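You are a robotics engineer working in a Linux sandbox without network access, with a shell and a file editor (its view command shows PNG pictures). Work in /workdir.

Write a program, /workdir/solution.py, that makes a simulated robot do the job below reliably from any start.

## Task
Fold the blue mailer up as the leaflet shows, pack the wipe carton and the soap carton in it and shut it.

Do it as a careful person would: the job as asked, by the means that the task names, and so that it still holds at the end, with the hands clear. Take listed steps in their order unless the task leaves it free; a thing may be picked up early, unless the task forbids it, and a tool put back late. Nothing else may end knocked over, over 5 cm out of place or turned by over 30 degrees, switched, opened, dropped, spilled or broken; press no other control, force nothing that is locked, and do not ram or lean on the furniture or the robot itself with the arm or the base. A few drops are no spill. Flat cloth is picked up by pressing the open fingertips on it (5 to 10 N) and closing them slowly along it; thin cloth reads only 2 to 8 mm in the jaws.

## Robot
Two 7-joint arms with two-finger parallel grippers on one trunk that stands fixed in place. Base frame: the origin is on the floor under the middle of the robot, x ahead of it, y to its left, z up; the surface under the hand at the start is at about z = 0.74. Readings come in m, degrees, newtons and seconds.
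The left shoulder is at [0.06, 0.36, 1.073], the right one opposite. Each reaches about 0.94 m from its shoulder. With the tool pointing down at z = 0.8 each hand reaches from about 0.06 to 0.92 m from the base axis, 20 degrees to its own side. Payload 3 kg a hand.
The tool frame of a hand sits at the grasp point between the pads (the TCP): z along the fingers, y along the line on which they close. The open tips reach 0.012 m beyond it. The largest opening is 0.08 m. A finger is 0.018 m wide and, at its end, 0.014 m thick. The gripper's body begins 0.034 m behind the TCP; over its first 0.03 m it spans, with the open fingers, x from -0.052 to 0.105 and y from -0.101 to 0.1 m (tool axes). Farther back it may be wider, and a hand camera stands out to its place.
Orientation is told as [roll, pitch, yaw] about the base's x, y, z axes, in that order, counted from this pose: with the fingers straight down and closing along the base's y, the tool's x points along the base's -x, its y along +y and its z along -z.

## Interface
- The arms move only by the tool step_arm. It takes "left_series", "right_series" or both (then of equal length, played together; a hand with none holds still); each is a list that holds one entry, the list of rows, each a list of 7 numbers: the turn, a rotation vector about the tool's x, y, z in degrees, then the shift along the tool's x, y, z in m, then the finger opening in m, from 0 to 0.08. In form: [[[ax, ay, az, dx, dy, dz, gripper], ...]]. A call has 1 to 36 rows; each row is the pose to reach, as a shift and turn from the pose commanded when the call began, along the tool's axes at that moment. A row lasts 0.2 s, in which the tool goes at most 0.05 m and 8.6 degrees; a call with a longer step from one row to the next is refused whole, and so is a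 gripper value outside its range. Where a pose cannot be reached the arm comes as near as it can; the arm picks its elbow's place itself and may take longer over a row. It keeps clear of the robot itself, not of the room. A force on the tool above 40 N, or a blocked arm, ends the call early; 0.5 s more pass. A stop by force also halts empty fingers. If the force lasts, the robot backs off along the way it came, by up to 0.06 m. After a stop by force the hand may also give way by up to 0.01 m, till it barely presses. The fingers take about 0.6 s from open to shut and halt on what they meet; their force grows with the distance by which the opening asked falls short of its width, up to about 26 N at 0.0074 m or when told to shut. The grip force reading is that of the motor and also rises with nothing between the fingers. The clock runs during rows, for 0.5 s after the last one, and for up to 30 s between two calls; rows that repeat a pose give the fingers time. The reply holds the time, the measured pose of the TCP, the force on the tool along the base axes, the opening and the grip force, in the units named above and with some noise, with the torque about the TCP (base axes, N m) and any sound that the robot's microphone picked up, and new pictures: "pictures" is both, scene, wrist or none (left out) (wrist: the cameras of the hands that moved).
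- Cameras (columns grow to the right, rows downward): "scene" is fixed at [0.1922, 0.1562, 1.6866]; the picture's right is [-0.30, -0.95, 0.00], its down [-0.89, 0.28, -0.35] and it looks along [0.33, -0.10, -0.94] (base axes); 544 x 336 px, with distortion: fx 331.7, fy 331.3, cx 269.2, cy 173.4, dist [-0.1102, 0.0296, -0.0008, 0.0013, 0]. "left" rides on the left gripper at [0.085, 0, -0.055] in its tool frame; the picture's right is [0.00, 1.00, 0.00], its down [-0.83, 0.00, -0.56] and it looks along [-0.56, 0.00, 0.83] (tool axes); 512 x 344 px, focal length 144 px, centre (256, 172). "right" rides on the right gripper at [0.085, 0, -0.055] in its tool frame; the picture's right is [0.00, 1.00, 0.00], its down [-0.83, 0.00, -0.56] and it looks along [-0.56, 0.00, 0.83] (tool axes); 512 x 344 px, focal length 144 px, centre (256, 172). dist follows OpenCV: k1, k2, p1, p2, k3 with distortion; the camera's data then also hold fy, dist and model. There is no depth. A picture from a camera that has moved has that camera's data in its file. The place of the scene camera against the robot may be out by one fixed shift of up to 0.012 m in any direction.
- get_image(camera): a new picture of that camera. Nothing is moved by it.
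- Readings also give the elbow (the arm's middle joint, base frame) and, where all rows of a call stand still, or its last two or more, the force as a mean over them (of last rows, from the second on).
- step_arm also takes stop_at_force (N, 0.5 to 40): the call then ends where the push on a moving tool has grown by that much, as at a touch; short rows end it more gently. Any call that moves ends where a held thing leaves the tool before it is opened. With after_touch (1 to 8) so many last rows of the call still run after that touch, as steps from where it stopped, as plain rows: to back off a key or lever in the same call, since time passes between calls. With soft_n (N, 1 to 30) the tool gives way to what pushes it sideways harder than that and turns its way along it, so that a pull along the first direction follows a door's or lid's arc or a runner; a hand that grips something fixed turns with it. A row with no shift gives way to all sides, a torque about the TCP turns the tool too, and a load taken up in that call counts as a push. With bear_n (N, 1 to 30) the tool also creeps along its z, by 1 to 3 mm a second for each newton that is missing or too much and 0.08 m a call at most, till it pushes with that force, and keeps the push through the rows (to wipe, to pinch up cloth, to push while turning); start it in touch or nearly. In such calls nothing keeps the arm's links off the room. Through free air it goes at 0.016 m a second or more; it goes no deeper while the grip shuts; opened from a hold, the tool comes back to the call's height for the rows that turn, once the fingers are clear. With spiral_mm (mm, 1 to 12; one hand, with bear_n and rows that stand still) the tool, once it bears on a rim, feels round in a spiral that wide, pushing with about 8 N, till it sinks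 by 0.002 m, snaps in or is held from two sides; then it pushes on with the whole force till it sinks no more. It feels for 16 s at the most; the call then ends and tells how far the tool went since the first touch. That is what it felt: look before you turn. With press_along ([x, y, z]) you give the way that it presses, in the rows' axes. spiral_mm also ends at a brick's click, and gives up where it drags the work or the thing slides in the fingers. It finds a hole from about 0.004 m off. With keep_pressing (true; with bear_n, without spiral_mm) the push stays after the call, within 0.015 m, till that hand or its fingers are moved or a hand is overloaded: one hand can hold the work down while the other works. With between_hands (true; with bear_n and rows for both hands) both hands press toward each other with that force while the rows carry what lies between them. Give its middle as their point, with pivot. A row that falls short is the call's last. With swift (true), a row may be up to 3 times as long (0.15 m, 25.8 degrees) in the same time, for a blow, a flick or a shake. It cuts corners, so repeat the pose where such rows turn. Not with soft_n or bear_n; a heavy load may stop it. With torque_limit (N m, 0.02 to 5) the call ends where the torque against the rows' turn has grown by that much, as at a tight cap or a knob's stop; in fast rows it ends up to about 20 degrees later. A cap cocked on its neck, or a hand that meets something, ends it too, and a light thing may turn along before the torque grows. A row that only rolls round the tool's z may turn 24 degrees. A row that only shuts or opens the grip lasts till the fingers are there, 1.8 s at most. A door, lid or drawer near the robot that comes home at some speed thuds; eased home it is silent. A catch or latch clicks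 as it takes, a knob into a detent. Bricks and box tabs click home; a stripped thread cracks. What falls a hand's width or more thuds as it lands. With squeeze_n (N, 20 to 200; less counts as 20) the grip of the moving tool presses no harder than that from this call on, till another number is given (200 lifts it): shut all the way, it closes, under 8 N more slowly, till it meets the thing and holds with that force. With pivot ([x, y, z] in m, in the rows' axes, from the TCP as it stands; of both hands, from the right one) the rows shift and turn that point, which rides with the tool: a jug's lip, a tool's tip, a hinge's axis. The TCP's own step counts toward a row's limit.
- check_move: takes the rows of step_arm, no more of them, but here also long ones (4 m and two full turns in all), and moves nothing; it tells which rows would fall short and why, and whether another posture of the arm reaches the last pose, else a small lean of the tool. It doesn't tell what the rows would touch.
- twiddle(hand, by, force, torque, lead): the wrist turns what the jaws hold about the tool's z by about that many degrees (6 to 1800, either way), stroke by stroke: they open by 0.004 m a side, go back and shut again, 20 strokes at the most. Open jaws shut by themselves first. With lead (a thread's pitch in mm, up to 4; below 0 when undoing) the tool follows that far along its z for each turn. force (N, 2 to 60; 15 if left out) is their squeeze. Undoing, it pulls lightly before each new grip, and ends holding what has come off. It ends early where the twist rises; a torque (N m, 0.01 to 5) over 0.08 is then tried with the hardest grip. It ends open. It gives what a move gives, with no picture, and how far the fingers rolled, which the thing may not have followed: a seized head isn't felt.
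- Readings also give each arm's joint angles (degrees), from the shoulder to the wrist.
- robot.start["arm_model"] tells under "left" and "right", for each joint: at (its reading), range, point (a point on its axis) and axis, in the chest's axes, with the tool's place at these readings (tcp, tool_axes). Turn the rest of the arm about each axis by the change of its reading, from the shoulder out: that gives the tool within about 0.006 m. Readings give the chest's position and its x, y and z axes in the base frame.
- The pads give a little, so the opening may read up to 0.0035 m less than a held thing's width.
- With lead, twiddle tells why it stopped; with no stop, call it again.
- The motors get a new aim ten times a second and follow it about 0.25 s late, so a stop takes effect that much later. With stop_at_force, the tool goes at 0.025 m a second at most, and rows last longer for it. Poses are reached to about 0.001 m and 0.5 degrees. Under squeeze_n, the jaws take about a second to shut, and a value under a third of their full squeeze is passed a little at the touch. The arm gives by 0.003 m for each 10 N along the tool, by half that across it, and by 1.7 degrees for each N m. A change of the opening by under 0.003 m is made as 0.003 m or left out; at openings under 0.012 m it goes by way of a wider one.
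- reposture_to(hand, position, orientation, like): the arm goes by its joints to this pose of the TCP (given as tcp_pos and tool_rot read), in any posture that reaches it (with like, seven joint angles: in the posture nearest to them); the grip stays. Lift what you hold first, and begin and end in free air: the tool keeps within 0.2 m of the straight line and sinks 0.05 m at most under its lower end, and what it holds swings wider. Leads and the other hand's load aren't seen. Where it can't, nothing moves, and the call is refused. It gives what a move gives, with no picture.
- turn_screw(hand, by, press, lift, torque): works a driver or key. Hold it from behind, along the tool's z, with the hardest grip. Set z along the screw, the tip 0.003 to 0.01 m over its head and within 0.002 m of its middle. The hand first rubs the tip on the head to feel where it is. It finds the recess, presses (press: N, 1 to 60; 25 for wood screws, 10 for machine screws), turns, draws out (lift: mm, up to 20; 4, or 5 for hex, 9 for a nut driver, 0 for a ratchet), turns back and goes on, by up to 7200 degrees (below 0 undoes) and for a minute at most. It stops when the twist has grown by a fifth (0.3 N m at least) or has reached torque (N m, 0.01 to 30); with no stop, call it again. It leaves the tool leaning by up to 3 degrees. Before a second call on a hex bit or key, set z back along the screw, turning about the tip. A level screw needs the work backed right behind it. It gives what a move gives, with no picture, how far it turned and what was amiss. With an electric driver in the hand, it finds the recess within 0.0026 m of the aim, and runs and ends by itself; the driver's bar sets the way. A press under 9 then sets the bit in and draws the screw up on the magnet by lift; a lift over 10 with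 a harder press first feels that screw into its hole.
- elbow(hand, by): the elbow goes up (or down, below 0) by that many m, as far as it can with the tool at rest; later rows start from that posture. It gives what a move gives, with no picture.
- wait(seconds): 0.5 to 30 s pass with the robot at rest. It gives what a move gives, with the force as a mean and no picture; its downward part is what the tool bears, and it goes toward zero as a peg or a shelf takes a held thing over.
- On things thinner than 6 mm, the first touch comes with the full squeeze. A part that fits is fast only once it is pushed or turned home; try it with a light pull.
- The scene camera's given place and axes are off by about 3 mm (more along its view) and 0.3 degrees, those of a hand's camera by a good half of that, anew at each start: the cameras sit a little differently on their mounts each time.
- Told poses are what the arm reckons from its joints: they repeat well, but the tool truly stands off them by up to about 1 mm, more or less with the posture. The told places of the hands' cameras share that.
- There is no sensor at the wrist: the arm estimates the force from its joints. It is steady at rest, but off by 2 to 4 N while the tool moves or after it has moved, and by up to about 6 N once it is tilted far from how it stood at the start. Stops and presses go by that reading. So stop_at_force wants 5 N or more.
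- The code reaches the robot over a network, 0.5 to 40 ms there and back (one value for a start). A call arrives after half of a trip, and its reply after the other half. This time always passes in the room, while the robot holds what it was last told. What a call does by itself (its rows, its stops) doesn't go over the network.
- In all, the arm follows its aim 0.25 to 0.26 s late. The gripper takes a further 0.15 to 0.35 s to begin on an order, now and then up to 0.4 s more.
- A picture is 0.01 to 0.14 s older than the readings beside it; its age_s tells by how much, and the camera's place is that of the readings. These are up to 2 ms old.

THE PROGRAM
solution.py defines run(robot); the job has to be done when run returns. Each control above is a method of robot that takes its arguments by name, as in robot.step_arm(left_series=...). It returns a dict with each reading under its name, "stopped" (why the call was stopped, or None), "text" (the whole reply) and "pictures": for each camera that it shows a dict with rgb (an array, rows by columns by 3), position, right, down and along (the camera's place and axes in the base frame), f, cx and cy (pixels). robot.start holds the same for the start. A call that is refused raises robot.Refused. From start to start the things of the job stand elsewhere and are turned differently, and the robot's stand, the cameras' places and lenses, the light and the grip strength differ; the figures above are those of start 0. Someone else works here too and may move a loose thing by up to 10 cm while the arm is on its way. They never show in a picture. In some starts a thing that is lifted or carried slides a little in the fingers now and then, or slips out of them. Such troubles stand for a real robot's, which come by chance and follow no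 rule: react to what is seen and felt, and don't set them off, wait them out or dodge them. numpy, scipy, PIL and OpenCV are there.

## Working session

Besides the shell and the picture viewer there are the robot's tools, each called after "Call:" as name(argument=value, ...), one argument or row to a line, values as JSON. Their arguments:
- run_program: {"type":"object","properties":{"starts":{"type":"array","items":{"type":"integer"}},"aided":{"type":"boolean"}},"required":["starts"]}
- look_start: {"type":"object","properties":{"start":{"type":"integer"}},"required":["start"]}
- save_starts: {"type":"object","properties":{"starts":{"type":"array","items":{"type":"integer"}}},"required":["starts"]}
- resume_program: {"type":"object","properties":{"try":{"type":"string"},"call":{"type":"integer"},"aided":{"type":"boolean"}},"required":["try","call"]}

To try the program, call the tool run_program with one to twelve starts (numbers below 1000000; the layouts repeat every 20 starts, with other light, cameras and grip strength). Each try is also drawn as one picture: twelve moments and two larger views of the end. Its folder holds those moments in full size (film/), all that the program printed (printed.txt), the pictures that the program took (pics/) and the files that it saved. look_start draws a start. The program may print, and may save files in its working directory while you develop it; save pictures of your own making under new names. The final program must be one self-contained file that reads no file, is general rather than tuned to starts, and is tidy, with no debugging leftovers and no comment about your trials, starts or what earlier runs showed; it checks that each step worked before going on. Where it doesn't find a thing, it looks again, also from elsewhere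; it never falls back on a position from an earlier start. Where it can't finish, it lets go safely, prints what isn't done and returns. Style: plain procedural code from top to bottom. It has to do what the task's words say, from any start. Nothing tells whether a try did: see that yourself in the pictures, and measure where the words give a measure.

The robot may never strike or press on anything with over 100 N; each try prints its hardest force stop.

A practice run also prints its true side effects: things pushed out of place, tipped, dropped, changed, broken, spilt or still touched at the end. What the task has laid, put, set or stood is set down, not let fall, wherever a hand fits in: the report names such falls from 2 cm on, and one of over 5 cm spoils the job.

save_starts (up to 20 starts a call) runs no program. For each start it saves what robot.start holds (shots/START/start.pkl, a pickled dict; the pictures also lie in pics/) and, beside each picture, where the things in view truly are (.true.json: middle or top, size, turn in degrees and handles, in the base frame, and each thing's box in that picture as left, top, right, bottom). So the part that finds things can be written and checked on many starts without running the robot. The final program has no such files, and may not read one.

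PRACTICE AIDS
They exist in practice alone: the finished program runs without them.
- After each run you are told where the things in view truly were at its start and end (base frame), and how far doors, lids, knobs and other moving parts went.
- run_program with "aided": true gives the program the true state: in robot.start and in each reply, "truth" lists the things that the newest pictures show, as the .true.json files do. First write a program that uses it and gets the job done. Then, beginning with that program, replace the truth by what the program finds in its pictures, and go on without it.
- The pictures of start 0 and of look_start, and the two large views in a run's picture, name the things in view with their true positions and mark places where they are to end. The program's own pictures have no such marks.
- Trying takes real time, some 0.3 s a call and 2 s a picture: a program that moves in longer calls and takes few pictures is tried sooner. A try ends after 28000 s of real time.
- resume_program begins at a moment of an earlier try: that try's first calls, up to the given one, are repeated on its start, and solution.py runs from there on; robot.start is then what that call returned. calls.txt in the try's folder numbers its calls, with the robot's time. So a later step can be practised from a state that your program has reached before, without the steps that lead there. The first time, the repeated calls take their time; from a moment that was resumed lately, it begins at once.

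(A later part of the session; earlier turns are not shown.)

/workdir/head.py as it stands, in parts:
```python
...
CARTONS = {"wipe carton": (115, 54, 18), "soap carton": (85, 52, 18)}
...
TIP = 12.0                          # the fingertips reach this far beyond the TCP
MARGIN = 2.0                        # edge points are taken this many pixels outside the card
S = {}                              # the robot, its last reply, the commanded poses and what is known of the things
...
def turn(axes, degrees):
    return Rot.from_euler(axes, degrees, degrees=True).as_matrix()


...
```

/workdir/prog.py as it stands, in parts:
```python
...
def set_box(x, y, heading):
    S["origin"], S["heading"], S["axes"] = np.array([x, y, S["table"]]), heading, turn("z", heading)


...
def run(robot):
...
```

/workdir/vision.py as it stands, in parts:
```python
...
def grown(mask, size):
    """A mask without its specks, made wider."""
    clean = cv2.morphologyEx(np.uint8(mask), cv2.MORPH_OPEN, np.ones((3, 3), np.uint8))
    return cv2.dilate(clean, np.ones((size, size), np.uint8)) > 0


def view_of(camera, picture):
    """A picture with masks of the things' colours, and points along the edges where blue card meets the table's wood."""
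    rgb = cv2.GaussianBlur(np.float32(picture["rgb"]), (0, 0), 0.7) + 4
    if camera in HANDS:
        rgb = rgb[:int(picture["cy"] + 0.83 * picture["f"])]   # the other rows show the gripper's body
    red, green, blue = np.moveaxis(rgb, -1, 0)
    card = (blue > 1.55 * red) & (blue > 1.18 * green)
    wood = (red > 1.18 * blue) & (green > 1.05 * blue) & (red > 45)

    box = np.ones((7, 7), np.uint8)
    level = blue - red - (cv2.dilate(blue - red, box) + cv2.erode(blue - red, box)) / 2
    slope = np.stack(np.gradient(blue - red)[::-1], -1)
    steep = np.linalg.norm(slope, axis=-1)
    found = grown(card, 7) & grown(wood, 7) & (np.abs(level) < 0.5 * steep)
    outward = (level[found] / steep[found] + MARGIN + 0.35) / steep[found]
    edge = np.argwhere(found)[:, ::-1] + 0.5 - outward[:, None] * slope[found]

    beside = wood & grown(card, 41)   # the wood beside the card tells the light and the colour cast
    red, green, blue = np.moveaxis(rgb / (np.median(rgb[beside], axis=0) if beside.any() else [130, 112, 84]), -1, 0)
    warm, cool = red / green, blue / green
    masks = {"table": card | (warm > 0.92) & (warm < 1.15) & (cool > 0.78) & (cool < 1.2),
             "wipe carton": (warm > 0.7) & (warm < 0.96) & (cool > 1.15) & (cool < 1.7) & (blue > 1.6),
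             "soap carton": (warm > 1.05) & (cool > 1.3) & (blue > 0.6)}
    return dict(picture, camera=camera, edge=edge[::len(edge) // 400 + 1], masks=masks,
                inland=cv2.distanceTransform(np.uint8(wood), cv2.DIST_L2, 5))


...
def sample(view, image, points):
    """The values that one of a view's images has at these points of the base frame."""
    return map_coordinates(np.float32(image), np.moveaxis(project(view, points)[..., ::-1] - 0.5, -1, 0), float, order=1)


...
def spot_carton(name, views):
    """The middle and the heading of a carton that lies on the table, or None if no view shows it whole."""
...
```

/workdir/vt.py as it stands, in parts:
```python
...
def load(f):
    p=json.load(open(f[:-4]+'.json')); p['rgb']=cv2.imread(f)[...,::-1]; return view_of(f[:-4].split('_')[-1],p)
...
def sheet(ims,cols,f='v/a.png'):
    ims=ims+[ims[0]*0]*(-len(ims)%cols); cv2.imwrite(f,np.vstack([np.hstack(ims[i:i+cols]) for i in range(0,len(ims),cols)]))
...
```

```bash
cd /workdir && cat main.py dev.py; cat sim.py
```

```text
# ---------------------------------------------------------------- the job

def find_mailer():
    """Find the flat blank, and let it show how the cameras sit."""
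    early = [view_of(camera, picture) for camera, picture in S["robot"].start["pictures"].items()]
    set_box(450, 50, 0)
    search_mailer(early, range(-180, 180, 30))
    if fit_mailer(early, {})[2] < 0.4:
        set_box(450, 50, 0)
    first = S["origin"]
    look()
    S["table views"] = S["views"] + early
    calibrate(S["table views"] if np.linalg.norm(S["origin"] - first) < 8 else S["views"])


def on_side(angles, mark):
    return {name + mark: angle for name, angle in angles.items()}


EARS = {"front ear": 85, "back ear": 85}
WALL = {"outer": 90, "top": 90, "inner": 90}
# What to do, how, the angles that it leaves, and what has to be seen or heard at least.
STEPS = [
    ("raise the front wall", raise_front_wall, (), {"front": 32}, {"front": 14}),
    ("crease the front wall", crease_front_wall, (), {"front": 84, "front ear+": 0, "front ear-": 0}, {"front": 72}),
    ("raise the back wall", raise_back_wall, (), {"back": 45, "lid": 0, "tuck": 0}, {"back": 25}),
    ("centre the mailer", centre_mailer, (), {}, {}),
    ("crease the back wall", crease_back_wall, (), {"back": 75}, {"back": 66}),
    ("fold the left ears", fold_ears, (1,), on_side(EARS, "+"), {"front ear+": 45, "back ear+": 45}),
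    ("fold the right ears", fold_ears, (-1,), on_side(EARS, "-"), {"front ear-": 45, "back ear-": 45}),
    ("roll the right wall", roll_side_wall, (-1,), on_side(WALL, "-") | {"front": 90, "back": 89}, {"outer-": 78, "clicks": 2}),
    ("roll the left wall", roll_side_wall, (1,), on_side(WALL, "+"), {"outer+": 78, "clicks": 2}),
    ("pack the wipe carton", pack, ("wipe carton", 34), {}, {"wipe carton": True}),
    ("pack the soap carton", pack, ("soap carton", -34), {}, {"soap carton": True}),
    ("centre the packed mailer", centre_mailer, (), {}, {}),
    ("bend the tuck flap", bend_tuck, (), {"tuck": 91}, {"tuck": 60}),
    ("bend the left wing", bend_wing, (1,), {"wing+": 90}, {"wing+": 60}),
    ("bend the right wing", bend_wing, (-1,), {"wing-": 90}, {"wing-": 60}),
    ("shut the lid", shut_lid, (), {"lid": 90}, {"lid": 84}),
]


def carry_out(what, step, arguments, angles, least):
    """Do a step and look whether it worked; try again if it did not."""
    S["clicks"] = 0
    for _ in range(4):
        went_well = True
        try:
            step(*arguments)
        except (Trouble, S["robot"].Refused) as trouble:
            print(f"Trying to {what}: {trouble}")
            went_well = False
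            get_clear()
        look(angles)
        found = S["seen"] | {"clicks": S["clicks"]} | {name: is_packed(name, S["views"]) for name in CARTONS}
        if all(found[name] >= value for name, value in least.items()) if least else went_well:
            S["angles"] = S["angles"] | angles
            return
    raise Trouble("it did not work in four tries")


def run(robot):
    S.update(robot=robot, last=robot.start, table=740.0, angles={}, clicks=0, errors=dict.fromkeys(CAMERAS, np.zeros(6)))
    for hand in HANDS:
        S[hand] = (*measured(hand), 80)
    left = list(STEPS)
    try:
        find_mailer()
        while left:
            carry_out(*left[0])
            left.pop(0)
        print("The mailer is folded, packed and shut.")
    except (Trouble, robot.Refused) as trouble:
        print(f"Stopped: {trouble}. Not done: {', '.join(step[0] for step in left)}.")


# ---------------- development aids
import pickle, sys, time
np.set_printoptions(precision=1, suppress=True, linewidth=200)
TR = {}; LOG = []; N = [0]; STATES = {}; RESUME = None; UNTIL = 99
SHORT={'front':'fw','back':'bw','lid':'l','tuck':'tf'}
for m,n in (('+','l'),('-','r')):
    for a,b in (('front ear','fe'),('back ear','be'),('outer','ow'),('top','wt'),('inner','iw'),('wing','lw')): SHORT[a+m]=n+b
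def note(r):
    for t in r.get('truth', []):
        n = t['name']
        if 'now' in t: TR[''.join(w[0] for w in n.split()[2:])] = t['now']
        else: TR[n] = t
class Spy:
    def __init__(s, robot): s.r = robot; s.start = robot.start; s.Refused = robot.Refused
    def __getattr__(s, name):
        def call(**k):
            N[0] += 1
            r = getattr(s.r, name)(**k); note(r)
            f = sys._getframe(1); w = []
            while f and f.f_code.co_name != 'carry_out': w.append(f.f_code.co_name + ':%d' % f.f_lineno); f = f.f_back
            if name != 'get_image':
                LOG.append(dict(n=N[0], name=name, k=k, w=w, r={k: v for k, v in r.items() if k != 'pictures'}, c={h: S[h] for h in HANDS}, o=S['origin'], a=S['axes'], tr=dict(TR)))
                extra = [l for l in r['text'].splitlines() if not l.startswith(('t:', 'left_', 'right_', 'chest', 'left joints', 'right joints', 'pictures', 'stops so', 'truth'))]
                if extra: print(' !%d' % N[0], ' '.join(extra).replace('(the readings are from after the stop)','').replace('the force on the tool passed its limit','F').replace('; the commanded pose is now the measured one','')[:130])
            return r
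        return call
_look, _carry, _run, _find = look, carry_out, run, find_mailer
def look(hoped=None):
    _look(hoped); o = []
    if 'blue mailer' in TR:
        t = TR['blue mailer']; o += ['e', np.r_[S['origin'][:2], S['heading']] - [*(1000*np.array(t['centre'][:2])), t['yaw']+90]]
    print('  ', np.round(np.r_[S['origin'][:2], S['heading']]).astype(int), *o, *['%s %.0f/%.0f' % (SHORT[k], S['seen'][k], TR.get(SHORT[k], np.nan)) for k in hoped or {}], 'q%.2f' % fit_mailer(S['views'], S['seen'])[2], 'c%d' % len(S['cartons']))
def carry_out(what, *a):
    i = [s[0] for s in ALL].index(what)
    STATES[i] = dict(call=N[0], step=i, box=[*map(float, S['origin'][:2]), float(S['heading'])], angles=S['angles'], errors={k: v.tolist() for k, v in S['errors'].items()})
    if i >= UNTIL: raise SystemError
    print('%d %s @%d t%.0f' % (i, what.replace(' the', ''), N[0], S['last']['t']), end='')
    _carry(what, *a)
def find_mailer():
    if not RESUME: return _find()
    N[0] = RESUME['call']; S['angles'] = RESUME['angles']; S['errors'] = {k: np.array(v) for k, v in RESUME['errors'].items()}; set_box(*RESUME['box'])
    look(); S['table views'] = S['views']
ALL = list(STEPS)
def run(robot):
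    robot.start.setdefault('arm_model', {'left': {'at': [9.05, 0.97, 6.12, 127.7, -0.14, 51.32, 15.28], 'range': [[-164.0, 164.0], [-99.0, 99.0], [-164.0, 164.0], [6.0, 174.0], [-164.0, 164.0], [-33.0, 179.0], [-209.0, 119.0]], 'point': [[0.06, 0.36, 0.0], [0.06, 0.36, 0.0], [0.0653, 0.3592, 0.316], [0.1449, 0.3376, 0.3146], [0.484, 0.2453, 0.1391], [0.484, 0.2453, 0.1391], [0.5689, 0.2222, 0.0321]], 'axis': [[0.0, 0.0, -1.0], [0.1573, 0.9875, 0.0], [-0.0168, 0.0027, -0.9999], [0.2616, 0.9652, -0.0018], [-0.7533, 0.2054, 0.6247], [0.2631, 0.9648, 0.0001], [-0.0003, 0.0, 1.0]], 'slides': [False, False, False, False, False, False, False], 'tcp': [0.5689, 0.2222, -0.0679], 'tool_axes': [[-1.0, -0.0005, -0.0003], [-0.0005, 1.0, 0.0], [0.0003, 0.0, -1.0]]}, 'right': {'at': [5.62, -0.67, 4.88, 119.41, 0.06, 61.19, 10.48], 'range': [[-164.0, 164.0], [-99.0, 99.0], [-164.0, 164.0], [6.0, 174.0], [-164.0, 164.0], [-33.0, 179.0], [-209.0, 119.0]], 'point': [[0.06, -0.36, 0.0], [0.06, -0.36, 0.0], [0.0563, -0.3604, 0.316], [0.1374, -0.3453, 0.3169], [0.5075, -0.2768, 0.2046], [0.5075, -0.2768, 0.2046], [0.5941, -0.2608, 0.0977]], 'axis': [[0.0, 0.0, 1.0], [-0.098, 0.9952, 0.0], [-0.0116, -0.0011, 0.9999], [-0.1823, 0.9832, -0.001], [0.8621, 0.1594, -0.481], [-0.1818, 0.9833, -0.0001], [0.001, 0.0001, -1.0]], 'slides': [False, False, False, False, False, False, False], 'tcp': [0.5943, -0.2608, -0.0023], 'tool_axes': [[-1.0, 0.0001, -0.001], [0.0, 1.0, 0.0001], [0.001, 0.0001, -1.0]]}})
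    if RESUME: del STEPS[:RESUME['step']]
    note(robot.start)
    try: _run(Spy(robot))
    except SystemError: pass
    finally: pickle.dump((LOG, STATES), open('log.pkl', 'wb'))
"""Offline stand-in robot: min-norm IK, used to check postures and clearances on all layouts."""
import numpy as np, pickle, kin, model as M
from scipy.spatial.transform import Rotation as Rot
from scipy.spatial import cKDTree
LAY=pickle.load(open('/workdir/layouts.pkl','rb')); DOWN=np.diag([-1.,1,-1])
RANGE=np.array(kin.AM['left']['range'])
def solve(h,q,pt,Rt,it=3):
    for _ in range(it):
        p,R,P,A=kin.fk(h,q); J=kin.jac(P,A,p)
        e=np.r_[pt-p,Rot.from_matrix(Rt@R.T).as_rotvec()]; W=np.ones(7)
        for _ in range(2):
            d=np.degrees(W*(J.T@np.linalg.solve((J*W)@J.T+1e-5*np.eye(6),e))); d*=min(1,15/max(abs(d).max(),1e-9))
            bad=(q+d<RANGE[:,0])|(q+d>RANGE[:,1])
            if not bad.any(): break
            W[bad]=0
        q=np.clip(q+d,*RANGE.T)
        if abs(d).max()<0.3: break
    p,R=kin.fk(h,q)[:2]
    return q,max(1000*np.linalg.norm(pt-p),np.degrees(Rot.from_matrix(Rt@R.T).magnitude()))
def links(h,q):
    """spheres (centre mm, radius) on the forearm and wrist"""
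    p,R,P,A=kin.fk(h,q); P=P*1000; w=P[4]; z=R[:,2]
    f=A[4]*np.sign(A[4]@(w-P[3])); o=1000*p-z*((1000*p-w)@z); x=(o-w)/np.linalg.norm(o-w); y=np.cross(z,x)*(1 if h=="left" else -1)
    s=[(w+y*k,49) for k in (-15,15,50,82)]+[(o+z*k,45) for k in (-42,-10,25,60,90)]+[((o+w)/2,46)]
    s+=[(w-f*k+y*(88-0.2*k),38) for k in (45,90,135)]+[(w-f*k,57) for k in (190,230,270,320)]+[(P[3],75),(P[2],65),((P[2]+P[1])/2,65)]
    return np.array([c for c,_ in s]),np.array([r for _,r in s],float)
PLATE=-1
HAND=np.vstack([M.PARTS[k][::4] for k in ('body','block','cam')])
class Fake:
    class Refused(Exception): pass
    def __init__(s,n):
        st=pickle.load(open(f'/workdir/shots/{n}/start.pkl','rb')); s.start=st; s.T=LAY[n]; s.tag=''; s.A={}; s.trace=[]
        s.q={h:np.array(st[h+'_joint angles']) for h in ('left','right')}; s.c={h:kin.fk(h,s.q[h])[:2] for h in s.q}; s.g={h:.08 for h in s.q}; s.t=0
    def reply(s):
        r={'stopped':None,'text':'','t':s.t,'chest position':[0,0,1.073],'chest axes':np.eye(3).tolist()}
        for h in s.q:
            r[h+'_tcp_pos']=s.c[h][0]; r[h+'_tool_rot']=Rot.from_matrix(s.c[h][1]@DOWN).as_euler('xyz',degrees=True); r[h+'_joint angles']=s.q[h]; r[h+'_width']=s.g[h]; r[h+'_ft_force']=np.zeros(3)
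        return r
    def step_arm(s,**k):
        rows={h:k[h+'_series'][0] for h in s.q if h+'_series' in k}; c0=dict(s.c)
        for i in range(len(next(iter(rows.values())))):
            err=0
            for h in rows:
                r=rows[h][i]; s.c[h]=(c0[h][0]+c0[h][1]@r[3:6],c0[h][1]@Rot.from_rotvec(r[:3],degrees=True).as_matrix()); s.g[h]=r[6]
                if i==0 or r!=rows[h][i-1]: s.q[h],e=solve(h,s.q[h],*s.c[h]); err=max(err,e)
            s.t+=.2
            if not s.trace or max(abs(s.q[h]-s.trace[-1][1][h]).max() for h in s.q)>1.5 or s.trace[-1][0]!=s.tag: s.trace.append((s.tag,dict(s.q),dict(s.g),s.A,err,s.S['origin'],s.S['axes'],list(s.S['cartons'])))
        s.t+=.5
        return s.reply()
    def reposture_to(s,hand,position,orientation,like=None):
        s.c[hand]=(np.array(position),Rot.from_euler('xyz',orientation,degrees=True).as_matrix()@DOWN)
        s.q[hand],e=solve(hand,np.array(like,float),*s.c[hand],40)
        if e>2: print('reposture fails',s.tag,hand,np.round(like))
        return s.reply()
    def wait(s,seconds): s.t+=seconds; return s.reply()
    def get_image(s,camera): return {}
    def report(s,origin,axes):
        out={}
        tuck=max((origin+axes@[309,v,0])[0] for v in (-80,80))
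        for tag,q,g,A,err,origin,axes,cs in s.trace:
            o=out.setdefault(tag,{})
            def low(k,v): o[k]=min(o.get(k,999),v)
            low('reach',-err); B={}
            for h in q:
                low('q6'+h[0],q[h][5]); low('lim',np.minimum(q[h]-RANGE[:,0],RANGE[:,1]-q[h]).min())
                c,r=links(h,q[h]); p,R=kin.fk(h,q[h])[:2]; tip=1000*p+12*R[:,2]; H=HAND@R.T+tip; B[h]=(c,r,H)
                cb=(c-origin)@axes
                for AA in (A if isinstance(A,list) else [A]):
                  for n,(Rp,t) in M.frames(AA).items():
                    if n in('l','tf','llw','rlw','liw','riw'): low('card',(M.pdist((cb-t)@Rp,M.PAN[n][3])-r).min())
                low('table',(c[:,2]-r).min()-740)
                al=np.vstack([c,H]); ra=np.r_[r,np.zeros(len(H))]
                d=np.maximum((tuck+10-al[:,0])*.9+(al[:,2]-740)*.43,al[:,2]-1005); low('leaf',(d-ra).min())
                if 'yellow t-shirt' in s.T: low('shirt',(np.linalg.norm(al-[*(1000*np.array(s.T['yellow t-shirt']['centre'][:2])),740],axis=1)-ra-110).min())
                HF=np.vstack([H,M.fingers(1000*g[h],6)@R.T+tip])
                for k in [c[:4] for c in cs if c[:4] not in tag]:
                    t=s.T[k+' carton']; Q=abs((HF-1000*np.array(t['centre']))@Rot.from_euler('z',t['yaw'],degrees=True).as_matrix())-500*np.array(t['size'])
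                    low(k,(np.linalg.norm(np.maximum(Q,0),axis=1)+np.minimum(Q.max(1),0)).min())
                if tag[0] in '39' or tag[:2] in('10','11'):
                  for n,(Rp,t) in M.frames(A[0]).items():
                    if n in('l','tf','llw','rlw') and g[h]>.06: low('hcard',M.pdist(((HF-origin)@axes-t)@Rp,M.PAN[n][3]).min())
            (c1,r1,H1),(c2,r2,H2)=B.values()
            a1,a2=np.vstack([c1,H1[::3]]),np.vstack([c2,H2[::3]]); z=np.zeros(len(H1[::3]))
            low('arms',(np.linalg.norm(a1[:,None]-a2,axis=2)-np.r_[r1,z][:,None]-np.r_[r2,z]).min())
        return out

SHORT={'front':'fw','back':'bw','lid':'l','tuck':'tf'}
for m,n in (('+','l'),('-','r')):
    for a,b in (('front ear','fe'),('back ear','be'),('outer','ow'),('top','wt'),('inner','iw'),('wing','lw')): SHORT[a+m]=n+b
def one(arg):
    n,steps,box=arg
    g={}; exec(open('/workdir/prog.py').read(),g); f=Fake(n); S=f.S=g['S']
    S.update(robot=f,last=f.start,table=740.,angles={},clicks=0,errors=dict.fromkeys(g['CAMERAS'],np.zeros(6)))
    for h in f.q: S[h]=(1000*f.c[h][0],f.c[h][1],80)
    S['cartons']={k:np.r_[1000*np.array(f.T[k]['centre'][:2]),f.T[k]['yaw']] for k in g['CARTONS']}
    S['table views']=[g['view_of'](c,p) for c,p in f.start['pictures'].items()]
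    b=f.T['blue mailer']; B=[1000*b['centre'][0],1000*b['centre'][1],b['yaw']+90]; g['set_box'](*B); o0,a0=S['origin'],S['axes']; info=[]
    if box: B[:]=box
    def look(hoped={}): g['set_box'](*B); g['park'](); S['seen']=S['angles']|hoped
    slide,ready=g['slide_mailer'],g['get_ready']
    def sl(*p): slide(*p); B[:]=p; info.append('>%d,%d,%d'%p)
    def rd(p): r=g['choose_postures'](p); info.append('%s%d%s'%(list(p)[0][0].upper(),r[0],'*'*len(r[1]))); ready(p)
    g.update(look=look,expect=lambda *a:None,photo=lambda c:None,spot_carton=lambda k,v:S['cartons'][k],slide_mailer=sl,get_ready=rd,feel_height=lambda h,p:g['move']({h:[p]}))
    f.tag='park'; f.A=[{}]; look()
    for i,(what,step,args,A,_) in enumerate(g['STEPS']):
        f.tag='%d %s'%(i,what.replace(' the','')[:12]); f.A=[{SHORT[k]:v for k,v in a.items()} for a in (S['angles'],S['angles']|A)]
        if i in steps: info.append('|'); step(*args); look(A)
        if step is g['pack']: S['cartons'].pop(args[0])
        S['seen']=S['angles']=S['angles']|A
    return f.report(o0,a0),info
if __name__=='__main__':
    import sys,multiprocessing as mp
    lay=list(eval(sys.argv[1])); steps=list(eval(sys.argv[2])); res={}
    for k,(n,(rep,info)) in enumerate(zip(lay,mp.Pool(2).map(one,[(n,steps,None) if isinstance(n,int) else (14,steps,n) for n in lay]))):
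        print(n,*info)
        for tag,o in rep.items():
            for kk,v in o.items(): res.setdefault(tag,{}).setdefault(kk,[]).append((v,n if isinstance(n,int) else k))
    lim=dict(reach=-1,q6l=10,q6r=10,lim=8)
    for tag,o in res.items(): print('%-6s'%tag,' ',' '.join(k+' '+','.join('%d(%d)'%x for x in sorted(v)[:4] if x[0]<lim.get(k,25)) for k,v in o.items() if min(v)[0]<lim.get(k,25)))
```

```bash
cd /workdir && cat vt.py; echo ------; cat t8.py; echo ------; cat t7.py; echo -----; cat t6.py; echo ----; cat lg.py; ls runs | tail -12
```

```text
import json,pickle,time,glob,sys
exec(open('head.py').read()+open('card.py').read()+open('vision.py').read())
from scipy.optimize import least_squares
np.set_printoptions(precision=1, suppress=True, linewidth=200)
LAY=pickle.load(open('layouts.pkl','rb'))
S.update(table=740.,errors={c:np.zeros(6) for c in ('left','right','scene')},angles={})
def load(f):
    p=json.load(open(f[:-4]+'.json')); p['rgb']=cv2.imread(f)[...,::-1]; return view_of(f[:-4].split('_')[-1],p)
def draw(v,solids,k=2):
    im=cv2.resize(np.uint8(np.clip(v['rgb']*1.3,0,255))[...,::-1],None,fx=k,fy=k,interpolation=cv2.INTER_CUBIC)
    for s in solids: cv2.polylines(im,[np.int32(cv2.convexHull(np.float32(project(v,s)))*k*16-8)],True,(0,255,255),1,cv2.LINE_AA,4)
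    for p,r in zip(v['edge'],misfit([v],solids)): cv2.circle(im,tuple(np.int32(p*k)),1,(0,255,0) if abs(r)<1 else (0,0,255) if r>0 else (255,0,255),-1)
    return im[30*k:310*k,:512*k] if v['camera']=='scene' else im[::-1,::-1][45*k:325*k]
def sheet(ims,cols,f='v/a.png'):
    ims=ims+[ims[0]*0]*(-len(ims)%cols); cv2.imwrite(f,np.vstack([np.hstack(ims[i:i+cols]) for i in range(0,len(ims),cols)]))
def truth(n): b=LAY[n]['blue mailer']; return np.array([1000*b['centre'][0],1000*b['centre'][1],b['yaw']+90.])
------
from vt import *
ims=[]
for run,n,name in (('054_start121','248_left','wipe'),('054_start121','258_left','wipe'),('054_start121','250_scene','wipe'),('054_start163','265_left','wipe'),('054_start163','257_scene','wipe'),('054_start146','279_left','wipe'),('054_start146','314_right','soap'),('054_start146','326_right','soap'),('054_start146','327_scene','soap')):
    v=load('runs/%s/pics/%s.png'%(run,n)); rgb=cv2.GaussianBlur(np.float32(v['rgb']),(0,0),.7)[:290,:512]+4; r,g,b=np.moveaxis(rgb,-1,0)
    wood=(r>1.18*b)&(g>1.05*b)&(r>45)&(b>.52*g); wood&=g>np.median(g[wood]); ref=np.median(rgb[wood],0); print(n,ref,ref/ref[1]*100)
    w=np.log(r/g*ref[1]/ref[0]); c=np.log(b/g*ref[1]/ref[2])
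    im=np.zeros_like(rgb); im[...,0]=np.digitize(c,[-.15,.1,.16,.22])*62; im[...,2]=np.digitize(w,[-.3,-.06,.06])*80; im[...,1]=g*.7
    ims.append(np.uint8(im))
sheet(ims,3)
------
from vt import *
ims=[]
for run,step,n,hoped in (('054_start121',7,169,{'front ear-':85,'back ear-':85}),('054_start146',3,None,{'back':45,'lid':0,'tuck':0})):
    st=pickle.load(open('runs/%s/log.pkl'%run,'rb'))[1][step]
    S['errors']={k:np.array(v) for k,v in st['errors'].items()}; S['angles']=st['angles']
    fs=sorted(glob.glob('runs/%s/pics/*.png'%run)); L=[l.split() for l in open('runs/%s/calls.txt'%run) if l[0].isdigit()]
    k=sum('get_image' in l for l in L if int(l[0])<=st['call'])+3
    print(fs[k-3:k]); views=[load(f) for f in fs[k-3:k]]
    for ang in (hoped,{a:.55*b for a,b in hoped.items()},{a:0 for a in hoped}):
        set_box(*st['box']); p,a,q=fit_mailer(views,S['angles']|ang,hoped); print(p,{k:round(v) for k,v in a.items()},round(q,2))
    set_box(*st['box']); p,a,q=fit_mailer(views,S['angles'],hoped)
    ims+=[draw(v,slabs(p,a),1) for v in views]
sheet(ims,3)
-----
import sim,sys,numpy as np
rep=sim.Fake.report
def r(s,*a):
    for t in s.trace[::int(sys.argv[3])]:
        if t[0]!='park': print(t[0][:2],*[x for h in t[1] for x in (np.round(t[1][h]).astype(int),np.round(1000*sim.kin.fk(h,t[1][h])[0]).astype(int))],round(t[4]))
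    return {}
sim.Fake.report=r
print(sim.one((int(sys.argv[1]),eval(sys.argv[2]),None)))
----
"""lg.py RUN first last keys : per-call log"""
import pickle,sys,glob,numpy as np
from scipy.spatial.transform import Rotation as Rot
d=sorted(glob.glob('runs/%s*'%sys.argv[1]))[-1]; L=pickle.load(open(d+'/log.pkl','rb'))[0]; f=lambda v,p=0:','.join('%.*f'%(p,x) for x in v)
for e in L:
    if not int(sys.argv[2])<=e['n']<=int(sys.argv[3]): continue
    r=e['r']; A=e['a'].T; o=[e['n'],[w for w in e['w'] if not w.startswith('move')][0][-13:]]
    for h in('left','right'):
        if h+'_series' in e['k']:
            row=e['k'][h+'_series'][0][-1]; c=e['c'][h]; aim=c[0]+c[1]@row[3:6]*1000; p=1000*np.array(r[h+'_tcp_pos']); R=Rot.from_euler('xyz',r[h+'_tool_rot'],degrees=True).as_matrix()
            o+=[h[0].upper()+f(A@(p-12*R[:,2]-e['o'])),'e'+f(A@(p-aim),1),'F'+f(A@r[h+'_ft_force']),'w%.1f'%(1000*r[h+'_width'])]
    for k in sys.argv[4:]:
        n={'box':'blue mailer','wipe':'wipe carton','soap':'soap carton'}.get(k)
        if n and n in e['tr']: t=e['tr'][n]; o.append('%s %s %.0f t%s'%(k,f(A@(1000*np.array(t['centre'])-e['o'])),t['yaw']+90*(k=='box')-np.degrees(np.arctan2(A[0,1],A[0,0])),t.get('tilt')))
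        elif not n: o.append('%s=%s'%(k,e['tr'].get(k)))
    print(*o,r.get('heard') or '')
047_start2
048_start12
048_start14
049_start14
050_start14
051_start14
052_start14
053_start14
054_start100
054_start121
054_start146
054_start163
```

```bash
cd /workdir && python3 t8.py && python3 - <<'E'
import cv2,numpy as np
fs=[('054_start121','248_left'),('054_start121','258_left'),('054_start121','250_scene'),('054_start163','265_left'),('054_start163','257_scene'),('054_start146','279_left'),('054_start146','314_right'),('054_start146','326_right'),('054_start146','327_scene')]
ims=[cv2.imread('runs/%s/pics/%s.png'%f)[:290,:512] for f in fs]
cv2.imwrite('v/b.png',np.vstack([np.hstack(ims[i:i+3]) for i in (0,3,6)]))
E
```

```text
248_left [142.8 119.3  86.2] [119.7 100.   72.3]
258_left [127.3 103.8  74.5] [122.6 100.   71.8]
250_scene [147.3 128.4  94.8] [114.8 100.   73.8]
265_left [151.3 127.   89.7] [119.1 100.   70.6]
257_scene [164.  135.   99.7] [121.4 100.   73.8]
279_left [139.4 115.7  80.7] [120.4 100.   69.7]
314_right [135.1 111.8  81.3] [120.8 100.   72.7]
326_right [128.9 106.3  77.6] [121.2 100.   73. ]
327_scene [131.8 107.   83.7] [123.2 100.   78.3]
```

View /workdir/v/b.png

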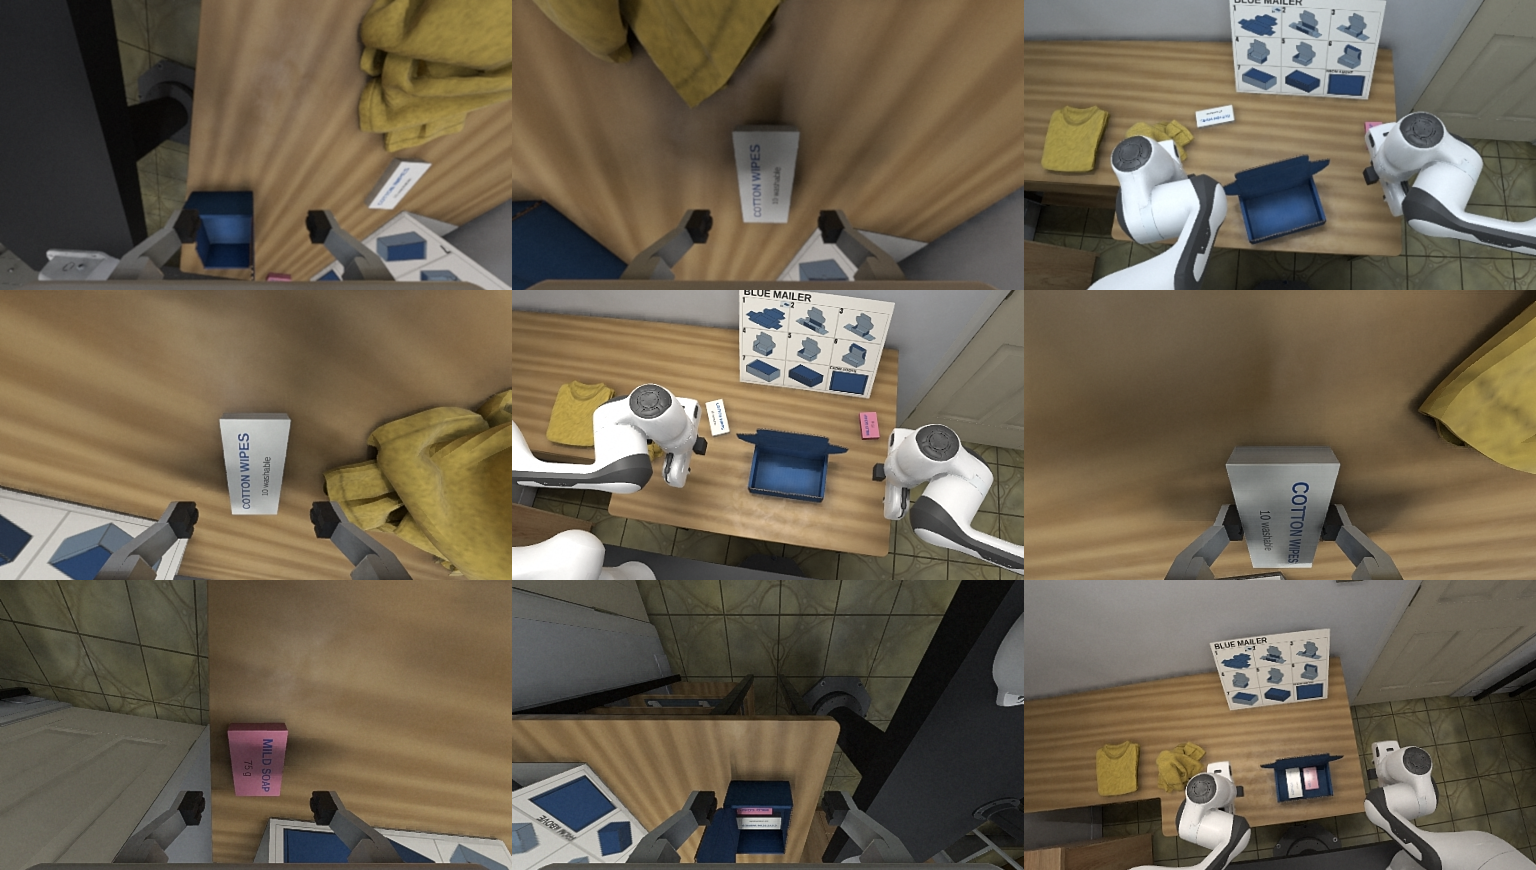

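View /workdir/v/a.png

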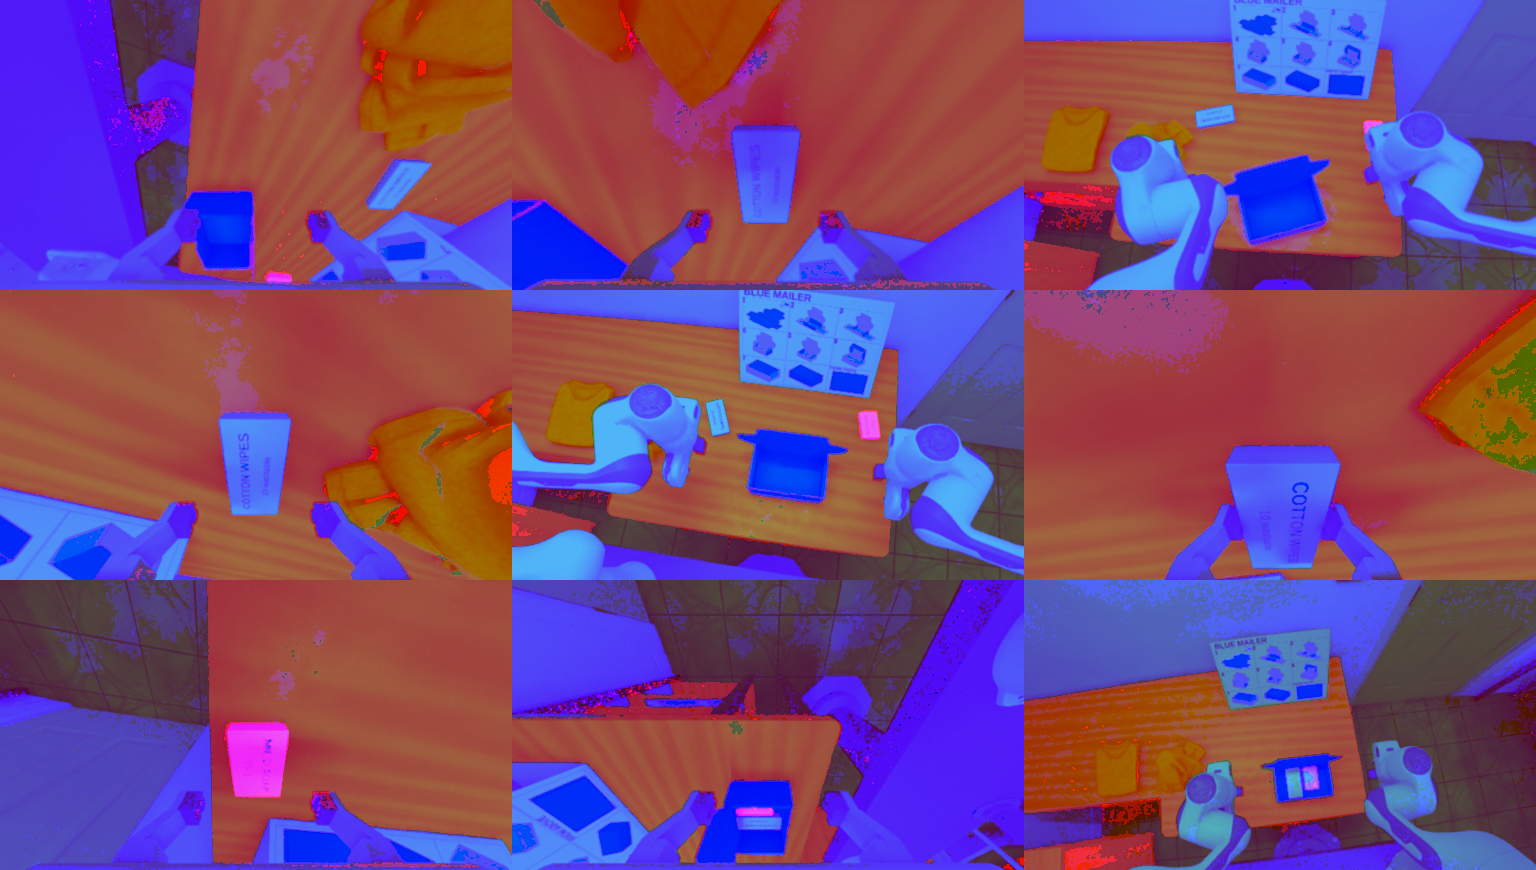

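```bash
cd /workdir && cp vision.py old/vision_054.py && python3 - <<'E'
s=open('vision.py').read()
a=s.index('    red, green, blue = np.moveaxis(rgb, -1, 0)\n'); b=s.index('    return dict(picture, camera')
s=s[:a]+'''    red, green, blue = np.moveaxis(rgb, -1, 0)
    brown = rgb[(red > 1.3 * blue) & (red > 1.05 * green) & (green > 1.1 * blue) & (blue > 0.55 * green)]
    if len(brown) > 500:   # the table's wood tells the light and the colour cast
        rgb *= WOOD / np.median(brown[brown[:, 1] >= np.median(brown[:, 1])], axis=0)
    red, green, blue = np.moveaxis(rgb, -1, 0)
    warm, cool = red / green, blue / green
    card = (blue > 1.55 * red) & (cool > 1.18)
    wood = (red > 1.25 * blue) & (cool < 0.92) & (red > 45)
    masks = {"table": card | (warm > 1.1) & (warm < 1.38) & (cool > 0.56) & (cool < 0.86),
             "wipe carton": (warm > 0.8) & (warm < 1.12) & (cool > 0.85) & (cool < 1.25) & (green > 50),
             "soap carton": (warm > 1.26) & (cool > 0.93) & (red > 50)}

    box = np.ones((7, 7), np.uint8)
    level = blue - red - (cv2.dilate(blue - red, box) + cv2.erode(blue - red, box)) / 2
    slope = np.stack(np.gradient(blue - red)[::-1], -1)
    steep = np.linalg.norm(slope, axis=-1)
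    found = grown(card, 7) & grown(wood, 7) & (np.abs(level) < 0.5 * steep)
    outward = (level[found] / steep[found] + MARGIN + 0.35) / steep[found]
    edge = np.argwhere(found)[:, ::-1] + 0.5 - outward[:, None] * slope[found]
'''+s[b:]
open('vision.py','w').write(s)
s=open('head.py').read()
s=s.replace('''MARGIN = 2.0 ''','''WOOD = (138, 115, 83)               # pictures are balanced so that the table has this colour
MARGIN = 2.0 ''')
open('head.py','w').write(s)
E
cat > t9.py <<'E'
"""carton spotting and is_packed on all pictures of aided runs"""
from vt import *
def job(run):
    L,ST=pickle.load(open(run+'/log.pkl','rb')); out=[]
    fs=sorted(glob.glob(run+'/pics/*.png')); calls=[l.split() for l in open(run+'/calls.txt') if l[0].isdigit()]
    ns=[int(l[0]) for l in calls if 'get_image' in l]; S['errors']={k:np.array(v) for k,v in ST[min(ST)]['errors'].items()}
    for f,n in zip(fs[3:],ns):
        nxt=[e for e in L if e['n']>n]; e=nxt[0] if nxt else L[-1]; step=max([k for k in ST if ST[k]['call']<n],default=-1)
        if step not in (-1,3,8,9,10,11): continue
        tr=e['tr']; b=tr['blue mailer']; set_box(*(1000*np.array(b['centre'][:2])),b['yaw']+90); v=load(f); o='%s %2d %-13s'%(run[-3:],step,f.split('/')[-1][:-4])
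        floor = np.array(list(product(range(-40, 41, 4), range(-72, 73, 4), [21]))) @ S["axes"].T + S["origin"]
        for name in CARTONS:
            sp=spot_carton(name,[v]); t=tr[name]; c=1000*np.array(t['centre']); inside=np.linalg.norm((c-S['origin'])[:2])<80
            o+=' | %s %.2f %-22s'%('IN' if inside else '  ',sample(v,v['masks'][name],floor).mean(),'' if sp is None else np.r_[(sp[:2]-c[:2])@turn('z',t['yaw'])[:2,:2],(sp[2]-t['yaw']+90)%180-90])
        out.append(o)
    return out
import multiprocessing as mp
for o in mp.Pool(2).map(job,sorted(glob.glob('runs/'+sys.argv[1]))): print(*o,sep='\n')
E
OMP_NUM_THREADS=1 python3 t9.py '054_start1[246]*'
```

```text
121 -1 003_left      |    0.00 [-1.8 -1.3 -0.6]       |    0.00                       
121 -1 004_right     |    0.00                        |    0.00 [-0.8  1.5 -0.5]      
121 -1 005_scene     |    0.00 [ 0.5 -1.1 -1. ]       |    0.00 [ 0.  -0.7 -2.2]      
121  3 096_right     |    0.00                        |    0.00 [-1.5  1.1 -0.6]      
121  3 097_scene     |    0.70 [ 0.8 -1.6 -0.3]       |    0.00 [ 1.2 -0.8 -2. ]      
121  3 105_left      |    0.00 [-1.  -0.2 -0.3]       |    0.00                       
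121  3 106_right     |    0.00                        |    0.00 [-2.2  2.2  0.1]      
121  3 107_scene     |    0.00                        |    0.00 [-0.1 -0.5 -0.4]      
121  8 218_left      |    0.02 [-1.8 -1.4 -0.3]       |    0.00                       
121  8 219_scene     |    0.06 [ 1.  -1.1 -0.2]       |    0.00 [ 1.8 -0.6 -0.3]      
121  8 248_left      |    0.00 [-2.  -1.5  0.3]       |    0.00 [-3.7 24.5 14. ]      
121  8 249_right     |    0.00                        |    0.00 [-1.8  1.  -0.1]      
121  8 250_scene     |    0.00 [ 0.8 -1.7 -1. ]       |    0.00                       
121  9 256_left      |    0.00 [-0.  -0.1 -0.1]       |    0.00                       
121  9 258_left      |    0.00 [-1.  -0.1 -0.7]       |    0.00                       
121  9 264_left      |    0.00 [-2.7 -1.6 -0.4]       |    0.00                       
121  9 265_right     |    0.00                        |    0.00 [-1.6  0.6 -0.3]      
121  9 266_scene     |    0.00 [ 0.6 -2.  -0.3]       |    0.00                       
121  9 269_left      |    0.00 [-0.2 -0.  -0.5]       |    0.00                       
121  9 271_left      |    0.01 [ 0.6 -0.  -0.5]       |    0.00                       
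121  9 276_left      |    0.00 [-2.9 -1.9  0.2]       |    0.00                       
121  9 277_right     |    0.00                        |    0.00 [-2.1  0.7 -0.3]      
121  9 278_scene     |    0.00 [ 0.8 -1.6 -0.3]       |    0.00                       
121  9 281_left      |    0.00 [-1.3  0.5 -0.6]       |    0.00                       
121  9 283_left      |    0.03 [ 0.7 -0.4 -0.5]       |    0.00                       
121  9 288_left      |    0.00 [-2.1 -1.  -0.1]       |    0.00                       
121  9 289_right     |    0.00                        |    0.00 [-1.2  0.9 -0.8]      
121  9 290_scene     |    0.00 [ 0.8 -1.9 -0.1]       |    0.00                       
121  9 293_left      |    0.00 [-1.8 -0.1 -0.6]       |    0.00                       
121  9 295_left      |    0.02 [-0.4 -0.6 -0.6]       |    0.00                       
121  9 300_left      |    0.00 [-2.7 -2.3  0.2]       |    0.00                       
121  9 301_right     |    0.00                        |    0.00 [-1.8  0.6 -0.4]      
121  9 302_scene     |    0.00 [ 0.7 -1.8  0.1]       |    0.00                       
146 -1 003_left      |    0.00 [0.3 0.5 0.8]          |    0.00                       
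146 -1 004_right     |    0.00                        |    0.00 [-1.7  1.2  0.1]      
146 -1 005_scene     |    0.00 [0.1 2.  0.1]          |    0.00 [-0.4  0.8  1.3]      
146  3 128_right     |    0.00                        |    0.00 [-0.4  0.8  0.5]      
146  3 129_scene     |    0.28 [0.3 1.5 0.1]          |    0.00 [ 0.6  1.2 -2.7]      
146  3 136_left      |    0.00 [-2.8  2.5  0.4]       |    0.00                       
146  3 137_right     |    0.00                        |    0.00 [1.7 2.4 0.5]         
146  3 138_scene     |    0.00 [0.2 2.1 1.1]          |    0.00 [ 0.3  1.1 -0.6]      
146  8 236_left      |    0.04 [-2.8  2.9  0.2]       |    0.00                       
146  8 237_scene     |    0.07 [0.1 2.2 1.1]          |    0.00 [0.9 1.1 0.5]         
146  8 266_left      |    0.00 [-3.   3.   0.5]       |    0.00                       
146  8 267_right     |    0.00                        |    0.00 [1.4 3.4 0.2]         
146  8 268_scene     |    0.00 [0.4 1.9 0.1]          |    0.00 [ 0.2  0.5 -0.6]      
146  9 274_left      |    0.00 [-0.2  1.3  0.1]       |    0.00                       
146  9 276_left      |    0.00 [0.5 1.3 0.5]          |    0.00                       
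146  9 279_left      |    0.00 [100.5  27.9  -6.9]    |    0.00                       
146  9 286_left      |    0.00 [-0.4  0.5 -0.2]       |    0.00                       
146  9 287_right     |    0.00                        |    0.00 [3.8 2.6 0.5]         
146  9 288_scene     |    0.00                        |    0.00 [-0.   1.1  0.5]      
146  9 291_left      |    0.00 [-0.8  1.2 -0.5]       |    0.00                       
146  9 293_left      |    0.00 [-0.6  0.8  0.1]       |    0.00                       
146  9 296_left      |    0.00 [156.3  14.6  -9.1]    |    0.00                       
146  9 298_right     | IN 0.00                        |    0.00 [1.3 2.3 0.2]         
146  9 299_scene     | IN 0.00                        |    0.00 [ 0.2  0.9 -0.5]      
146  9 304_left      | IN 0.19                        |    0.00                       
146  9 305_right     | IN 0.57                        |    0.00 [ 0.6  2.1 -0.5]      
146  9 306_scene     | IN 0.43                        |    0.00 [0.4 1.6 2.3]         
146 10 312_right     | IN 0.00                        |    0.00 [-0.7  0.6 -0. ]      
146 10 314_right     | IN 0.00                        |    0.00 [-0.5  1.9  0.2]      
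146 10 317_right     | IN 0.00                        |    0.00 [256.6  84.8   9.2]   
146 10 319_left      | IN 0.19                        | IN 0.00                       
146 10 320_scene     | IN 0.43 [0.4 0.9 0. ]          | IN 0.00                       
146 10 325_left      | IN 0.20                        | IN 0.37 [-2.  -9.5  0. ]      
146 10 326_right     | IN 0.43 [ 1.5 12.   0. ]       | IN 0.16                       
146 10 327_scene     | IN 0.58                        | IN 0.01                       
146 11 329_left      | IN 0.20                        | IN 0.37 [-2. -8.  0.]         
146 11 330_right     | IN 0.43 [ 0.7 10.5  0. ]       | IN 0.17                       
146 11 331_scene     | IN 0.58                        | IN 0.01                       
163 -1 003_left      |    0.00 [367.9 291.3 -18.4]    |    0.00                       
163 -1 004_right     |    0.00                        |    0.00 [ 0.9 -0.5 -0.7]      
163 -1 005_scene     |    0.00 [-1.4  0.5 -0.5]       |    0.00 [ 1.7 -1.6  0. ]      
163  3 096_left      |    0.00 [-0.7  1.4 -0.4]       |    0.00                       
163  3 097_scene     |    0.75 [-1.9  0.3  0.2]       |    0.00 [ 1.9 -1.1  0. ]      
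163  3 105_left      |    0.00 [-1.1  1.8 -0.2]       |    0.00                       
163  3 106_right     |    0.00                        |    0.00 [ 1.3  0.5 -0.7]      
163  3 107_scene     |    0.00 [-1.   0.9 -0.2]       |    0.00 [ 1.4 -0.9 -1.5]      
163  8 213_left      |    0.02 [-1.   1.6  0.2]       |    0.00                       
163  8 214_scene     |    0.17                        |    0.00 [ 1.8 -1.5  0.3]      
163  8 243_left      |    0.00 [-1.6  1.5  0.6]       |    0.00                       
163  8 244_right     |    0.00                        |    0.00 [ 1.   0.4 -0.3]      
163  8 245_scene     |    0.00 [4.7 0.8 0.2]          |    0.00 [ 1.6 -1.6 -0.4]      
163  9 247_left      |    0.00 [-1.5  2.2  0.4]       |    0.00                       
163  9 248_scene     |    0.74 [-0.1  0.3  0.6]       |    0.00 [ 1.5 -1.8 -0.7]      
163  9 255_left      |    0.00 [-1.2  1.7  0. ]       |    0.00                       
163  9 256_right     |    0.00                        |    0.00 [ 0.5 -0.1 -0.7]      
163  9 257_scene     |    0.00 [-1.3  0.2 -0.2]       |    0.00 [ 1.6 -1.4 -0. ]      
163  9 263_left      |    0.00 [-0.8  1.4  0.2]       |    0.00                       
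163  9 265_left      |    0.00 [ 0.6  0.7 -0.2]       |    0.00                       
163  9 270_left      |    0.00 [-1.5  2.6 -0.2]       |    0.00                       
163  9 271_right     |    0.00                        |    0.00 [ 0.8 -0.1 -0.7]      
163  9 272_scene     |    0.00 [-1.3  0.2 -0.2]       |    0.00 [ 1.6 -1.4 -0. ]      
163  9 278_left      |    0.00 [-1.   1.1 -0.2]       |    0.00                       
163  9 280_left      |    0.00 [ 0.4  0.6 -0.4]       |    0.00                       
163  9 285_left      |    0.00 [-1.6  2.9  0.5]       |    0.00                       
163  9 286_right     |    0.00                        |    0.00 [ 1.5 -0.2 -0.6]      
163  9 287_scene     |    0.00 [-1.6  0.6  0.3]       |    0.00 [ 1.6 -1.4 -0. ]      
163  9 293_left      |    0.00 [-1.3  0.8 -0.2]       |    0.00                       
163  9 295_left      |    0.00 [-0.7  0.9 -0.2]       |    0.00                       
163  9 300_left      |    0.00 [-1.4  1.7 -0.3]       |    0.00                       
163  9 301_right     |    0.00                        |    0.00 [ 0.8  0.1 -0.6]      
163  9 302_scene     |    0.00 [-1.6  0.6  0.2]       |    0.00 [ 1.6 -1.4 -0. ]      
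163  9 308_left      |    0.00 [-1.5  1.1 -0.2]       |    0.00                       
163  9 310_left      |    0.00 [ 0.   0.9 -0.4]       |    0.00                       
163  9 315_left      |    0.00 [-1.9  3.  -0.8]       |    0.00                       
163  9 316_right     |    0.00                        |    0.00 [ 1.   0.2 -0.6]      
163  9 317_scene     |    0.00 [-1.6  0.6  0.3]       |    0.00 [ 1.6 -1.4 -0. ]      
```

```bash
cd /workdir && cat > t10.py <<'E'
from vt import *
ims=[]
for f in sys.argv[1:]:
    v=load(glob.glob(f)[0]); m=v['masks']; im=np.zeros((*m['table'].shape,3),np.uint8)
    im[v['inland']>0]=(0,40,60); im[m['table']]=(0,90,120); im[m['wipe carton']]=255; im[m['soap carton']]=(255,0,255)
    for p in v['edge']: im[min(int(p[1]),im.shape[0]-1),min(int(p[0]),im.shape[1]-1)]=(0,255,0)
    ims.append(np.vstack([v['rgb'][:290,:512,::-1],im[:290,:512]]))
sheet(ims,3)
E
python3 t10.py runs/054_start163/pics/003_left.png runs/054_start121/pics/169_left.png runs/054_start121/pics/170_right.png runs/054_start146/pics/279_left.png runs/054_start146/pics/317_right.png runs/054_start146/pics/327_scene.png
```

```text
(no output)
```

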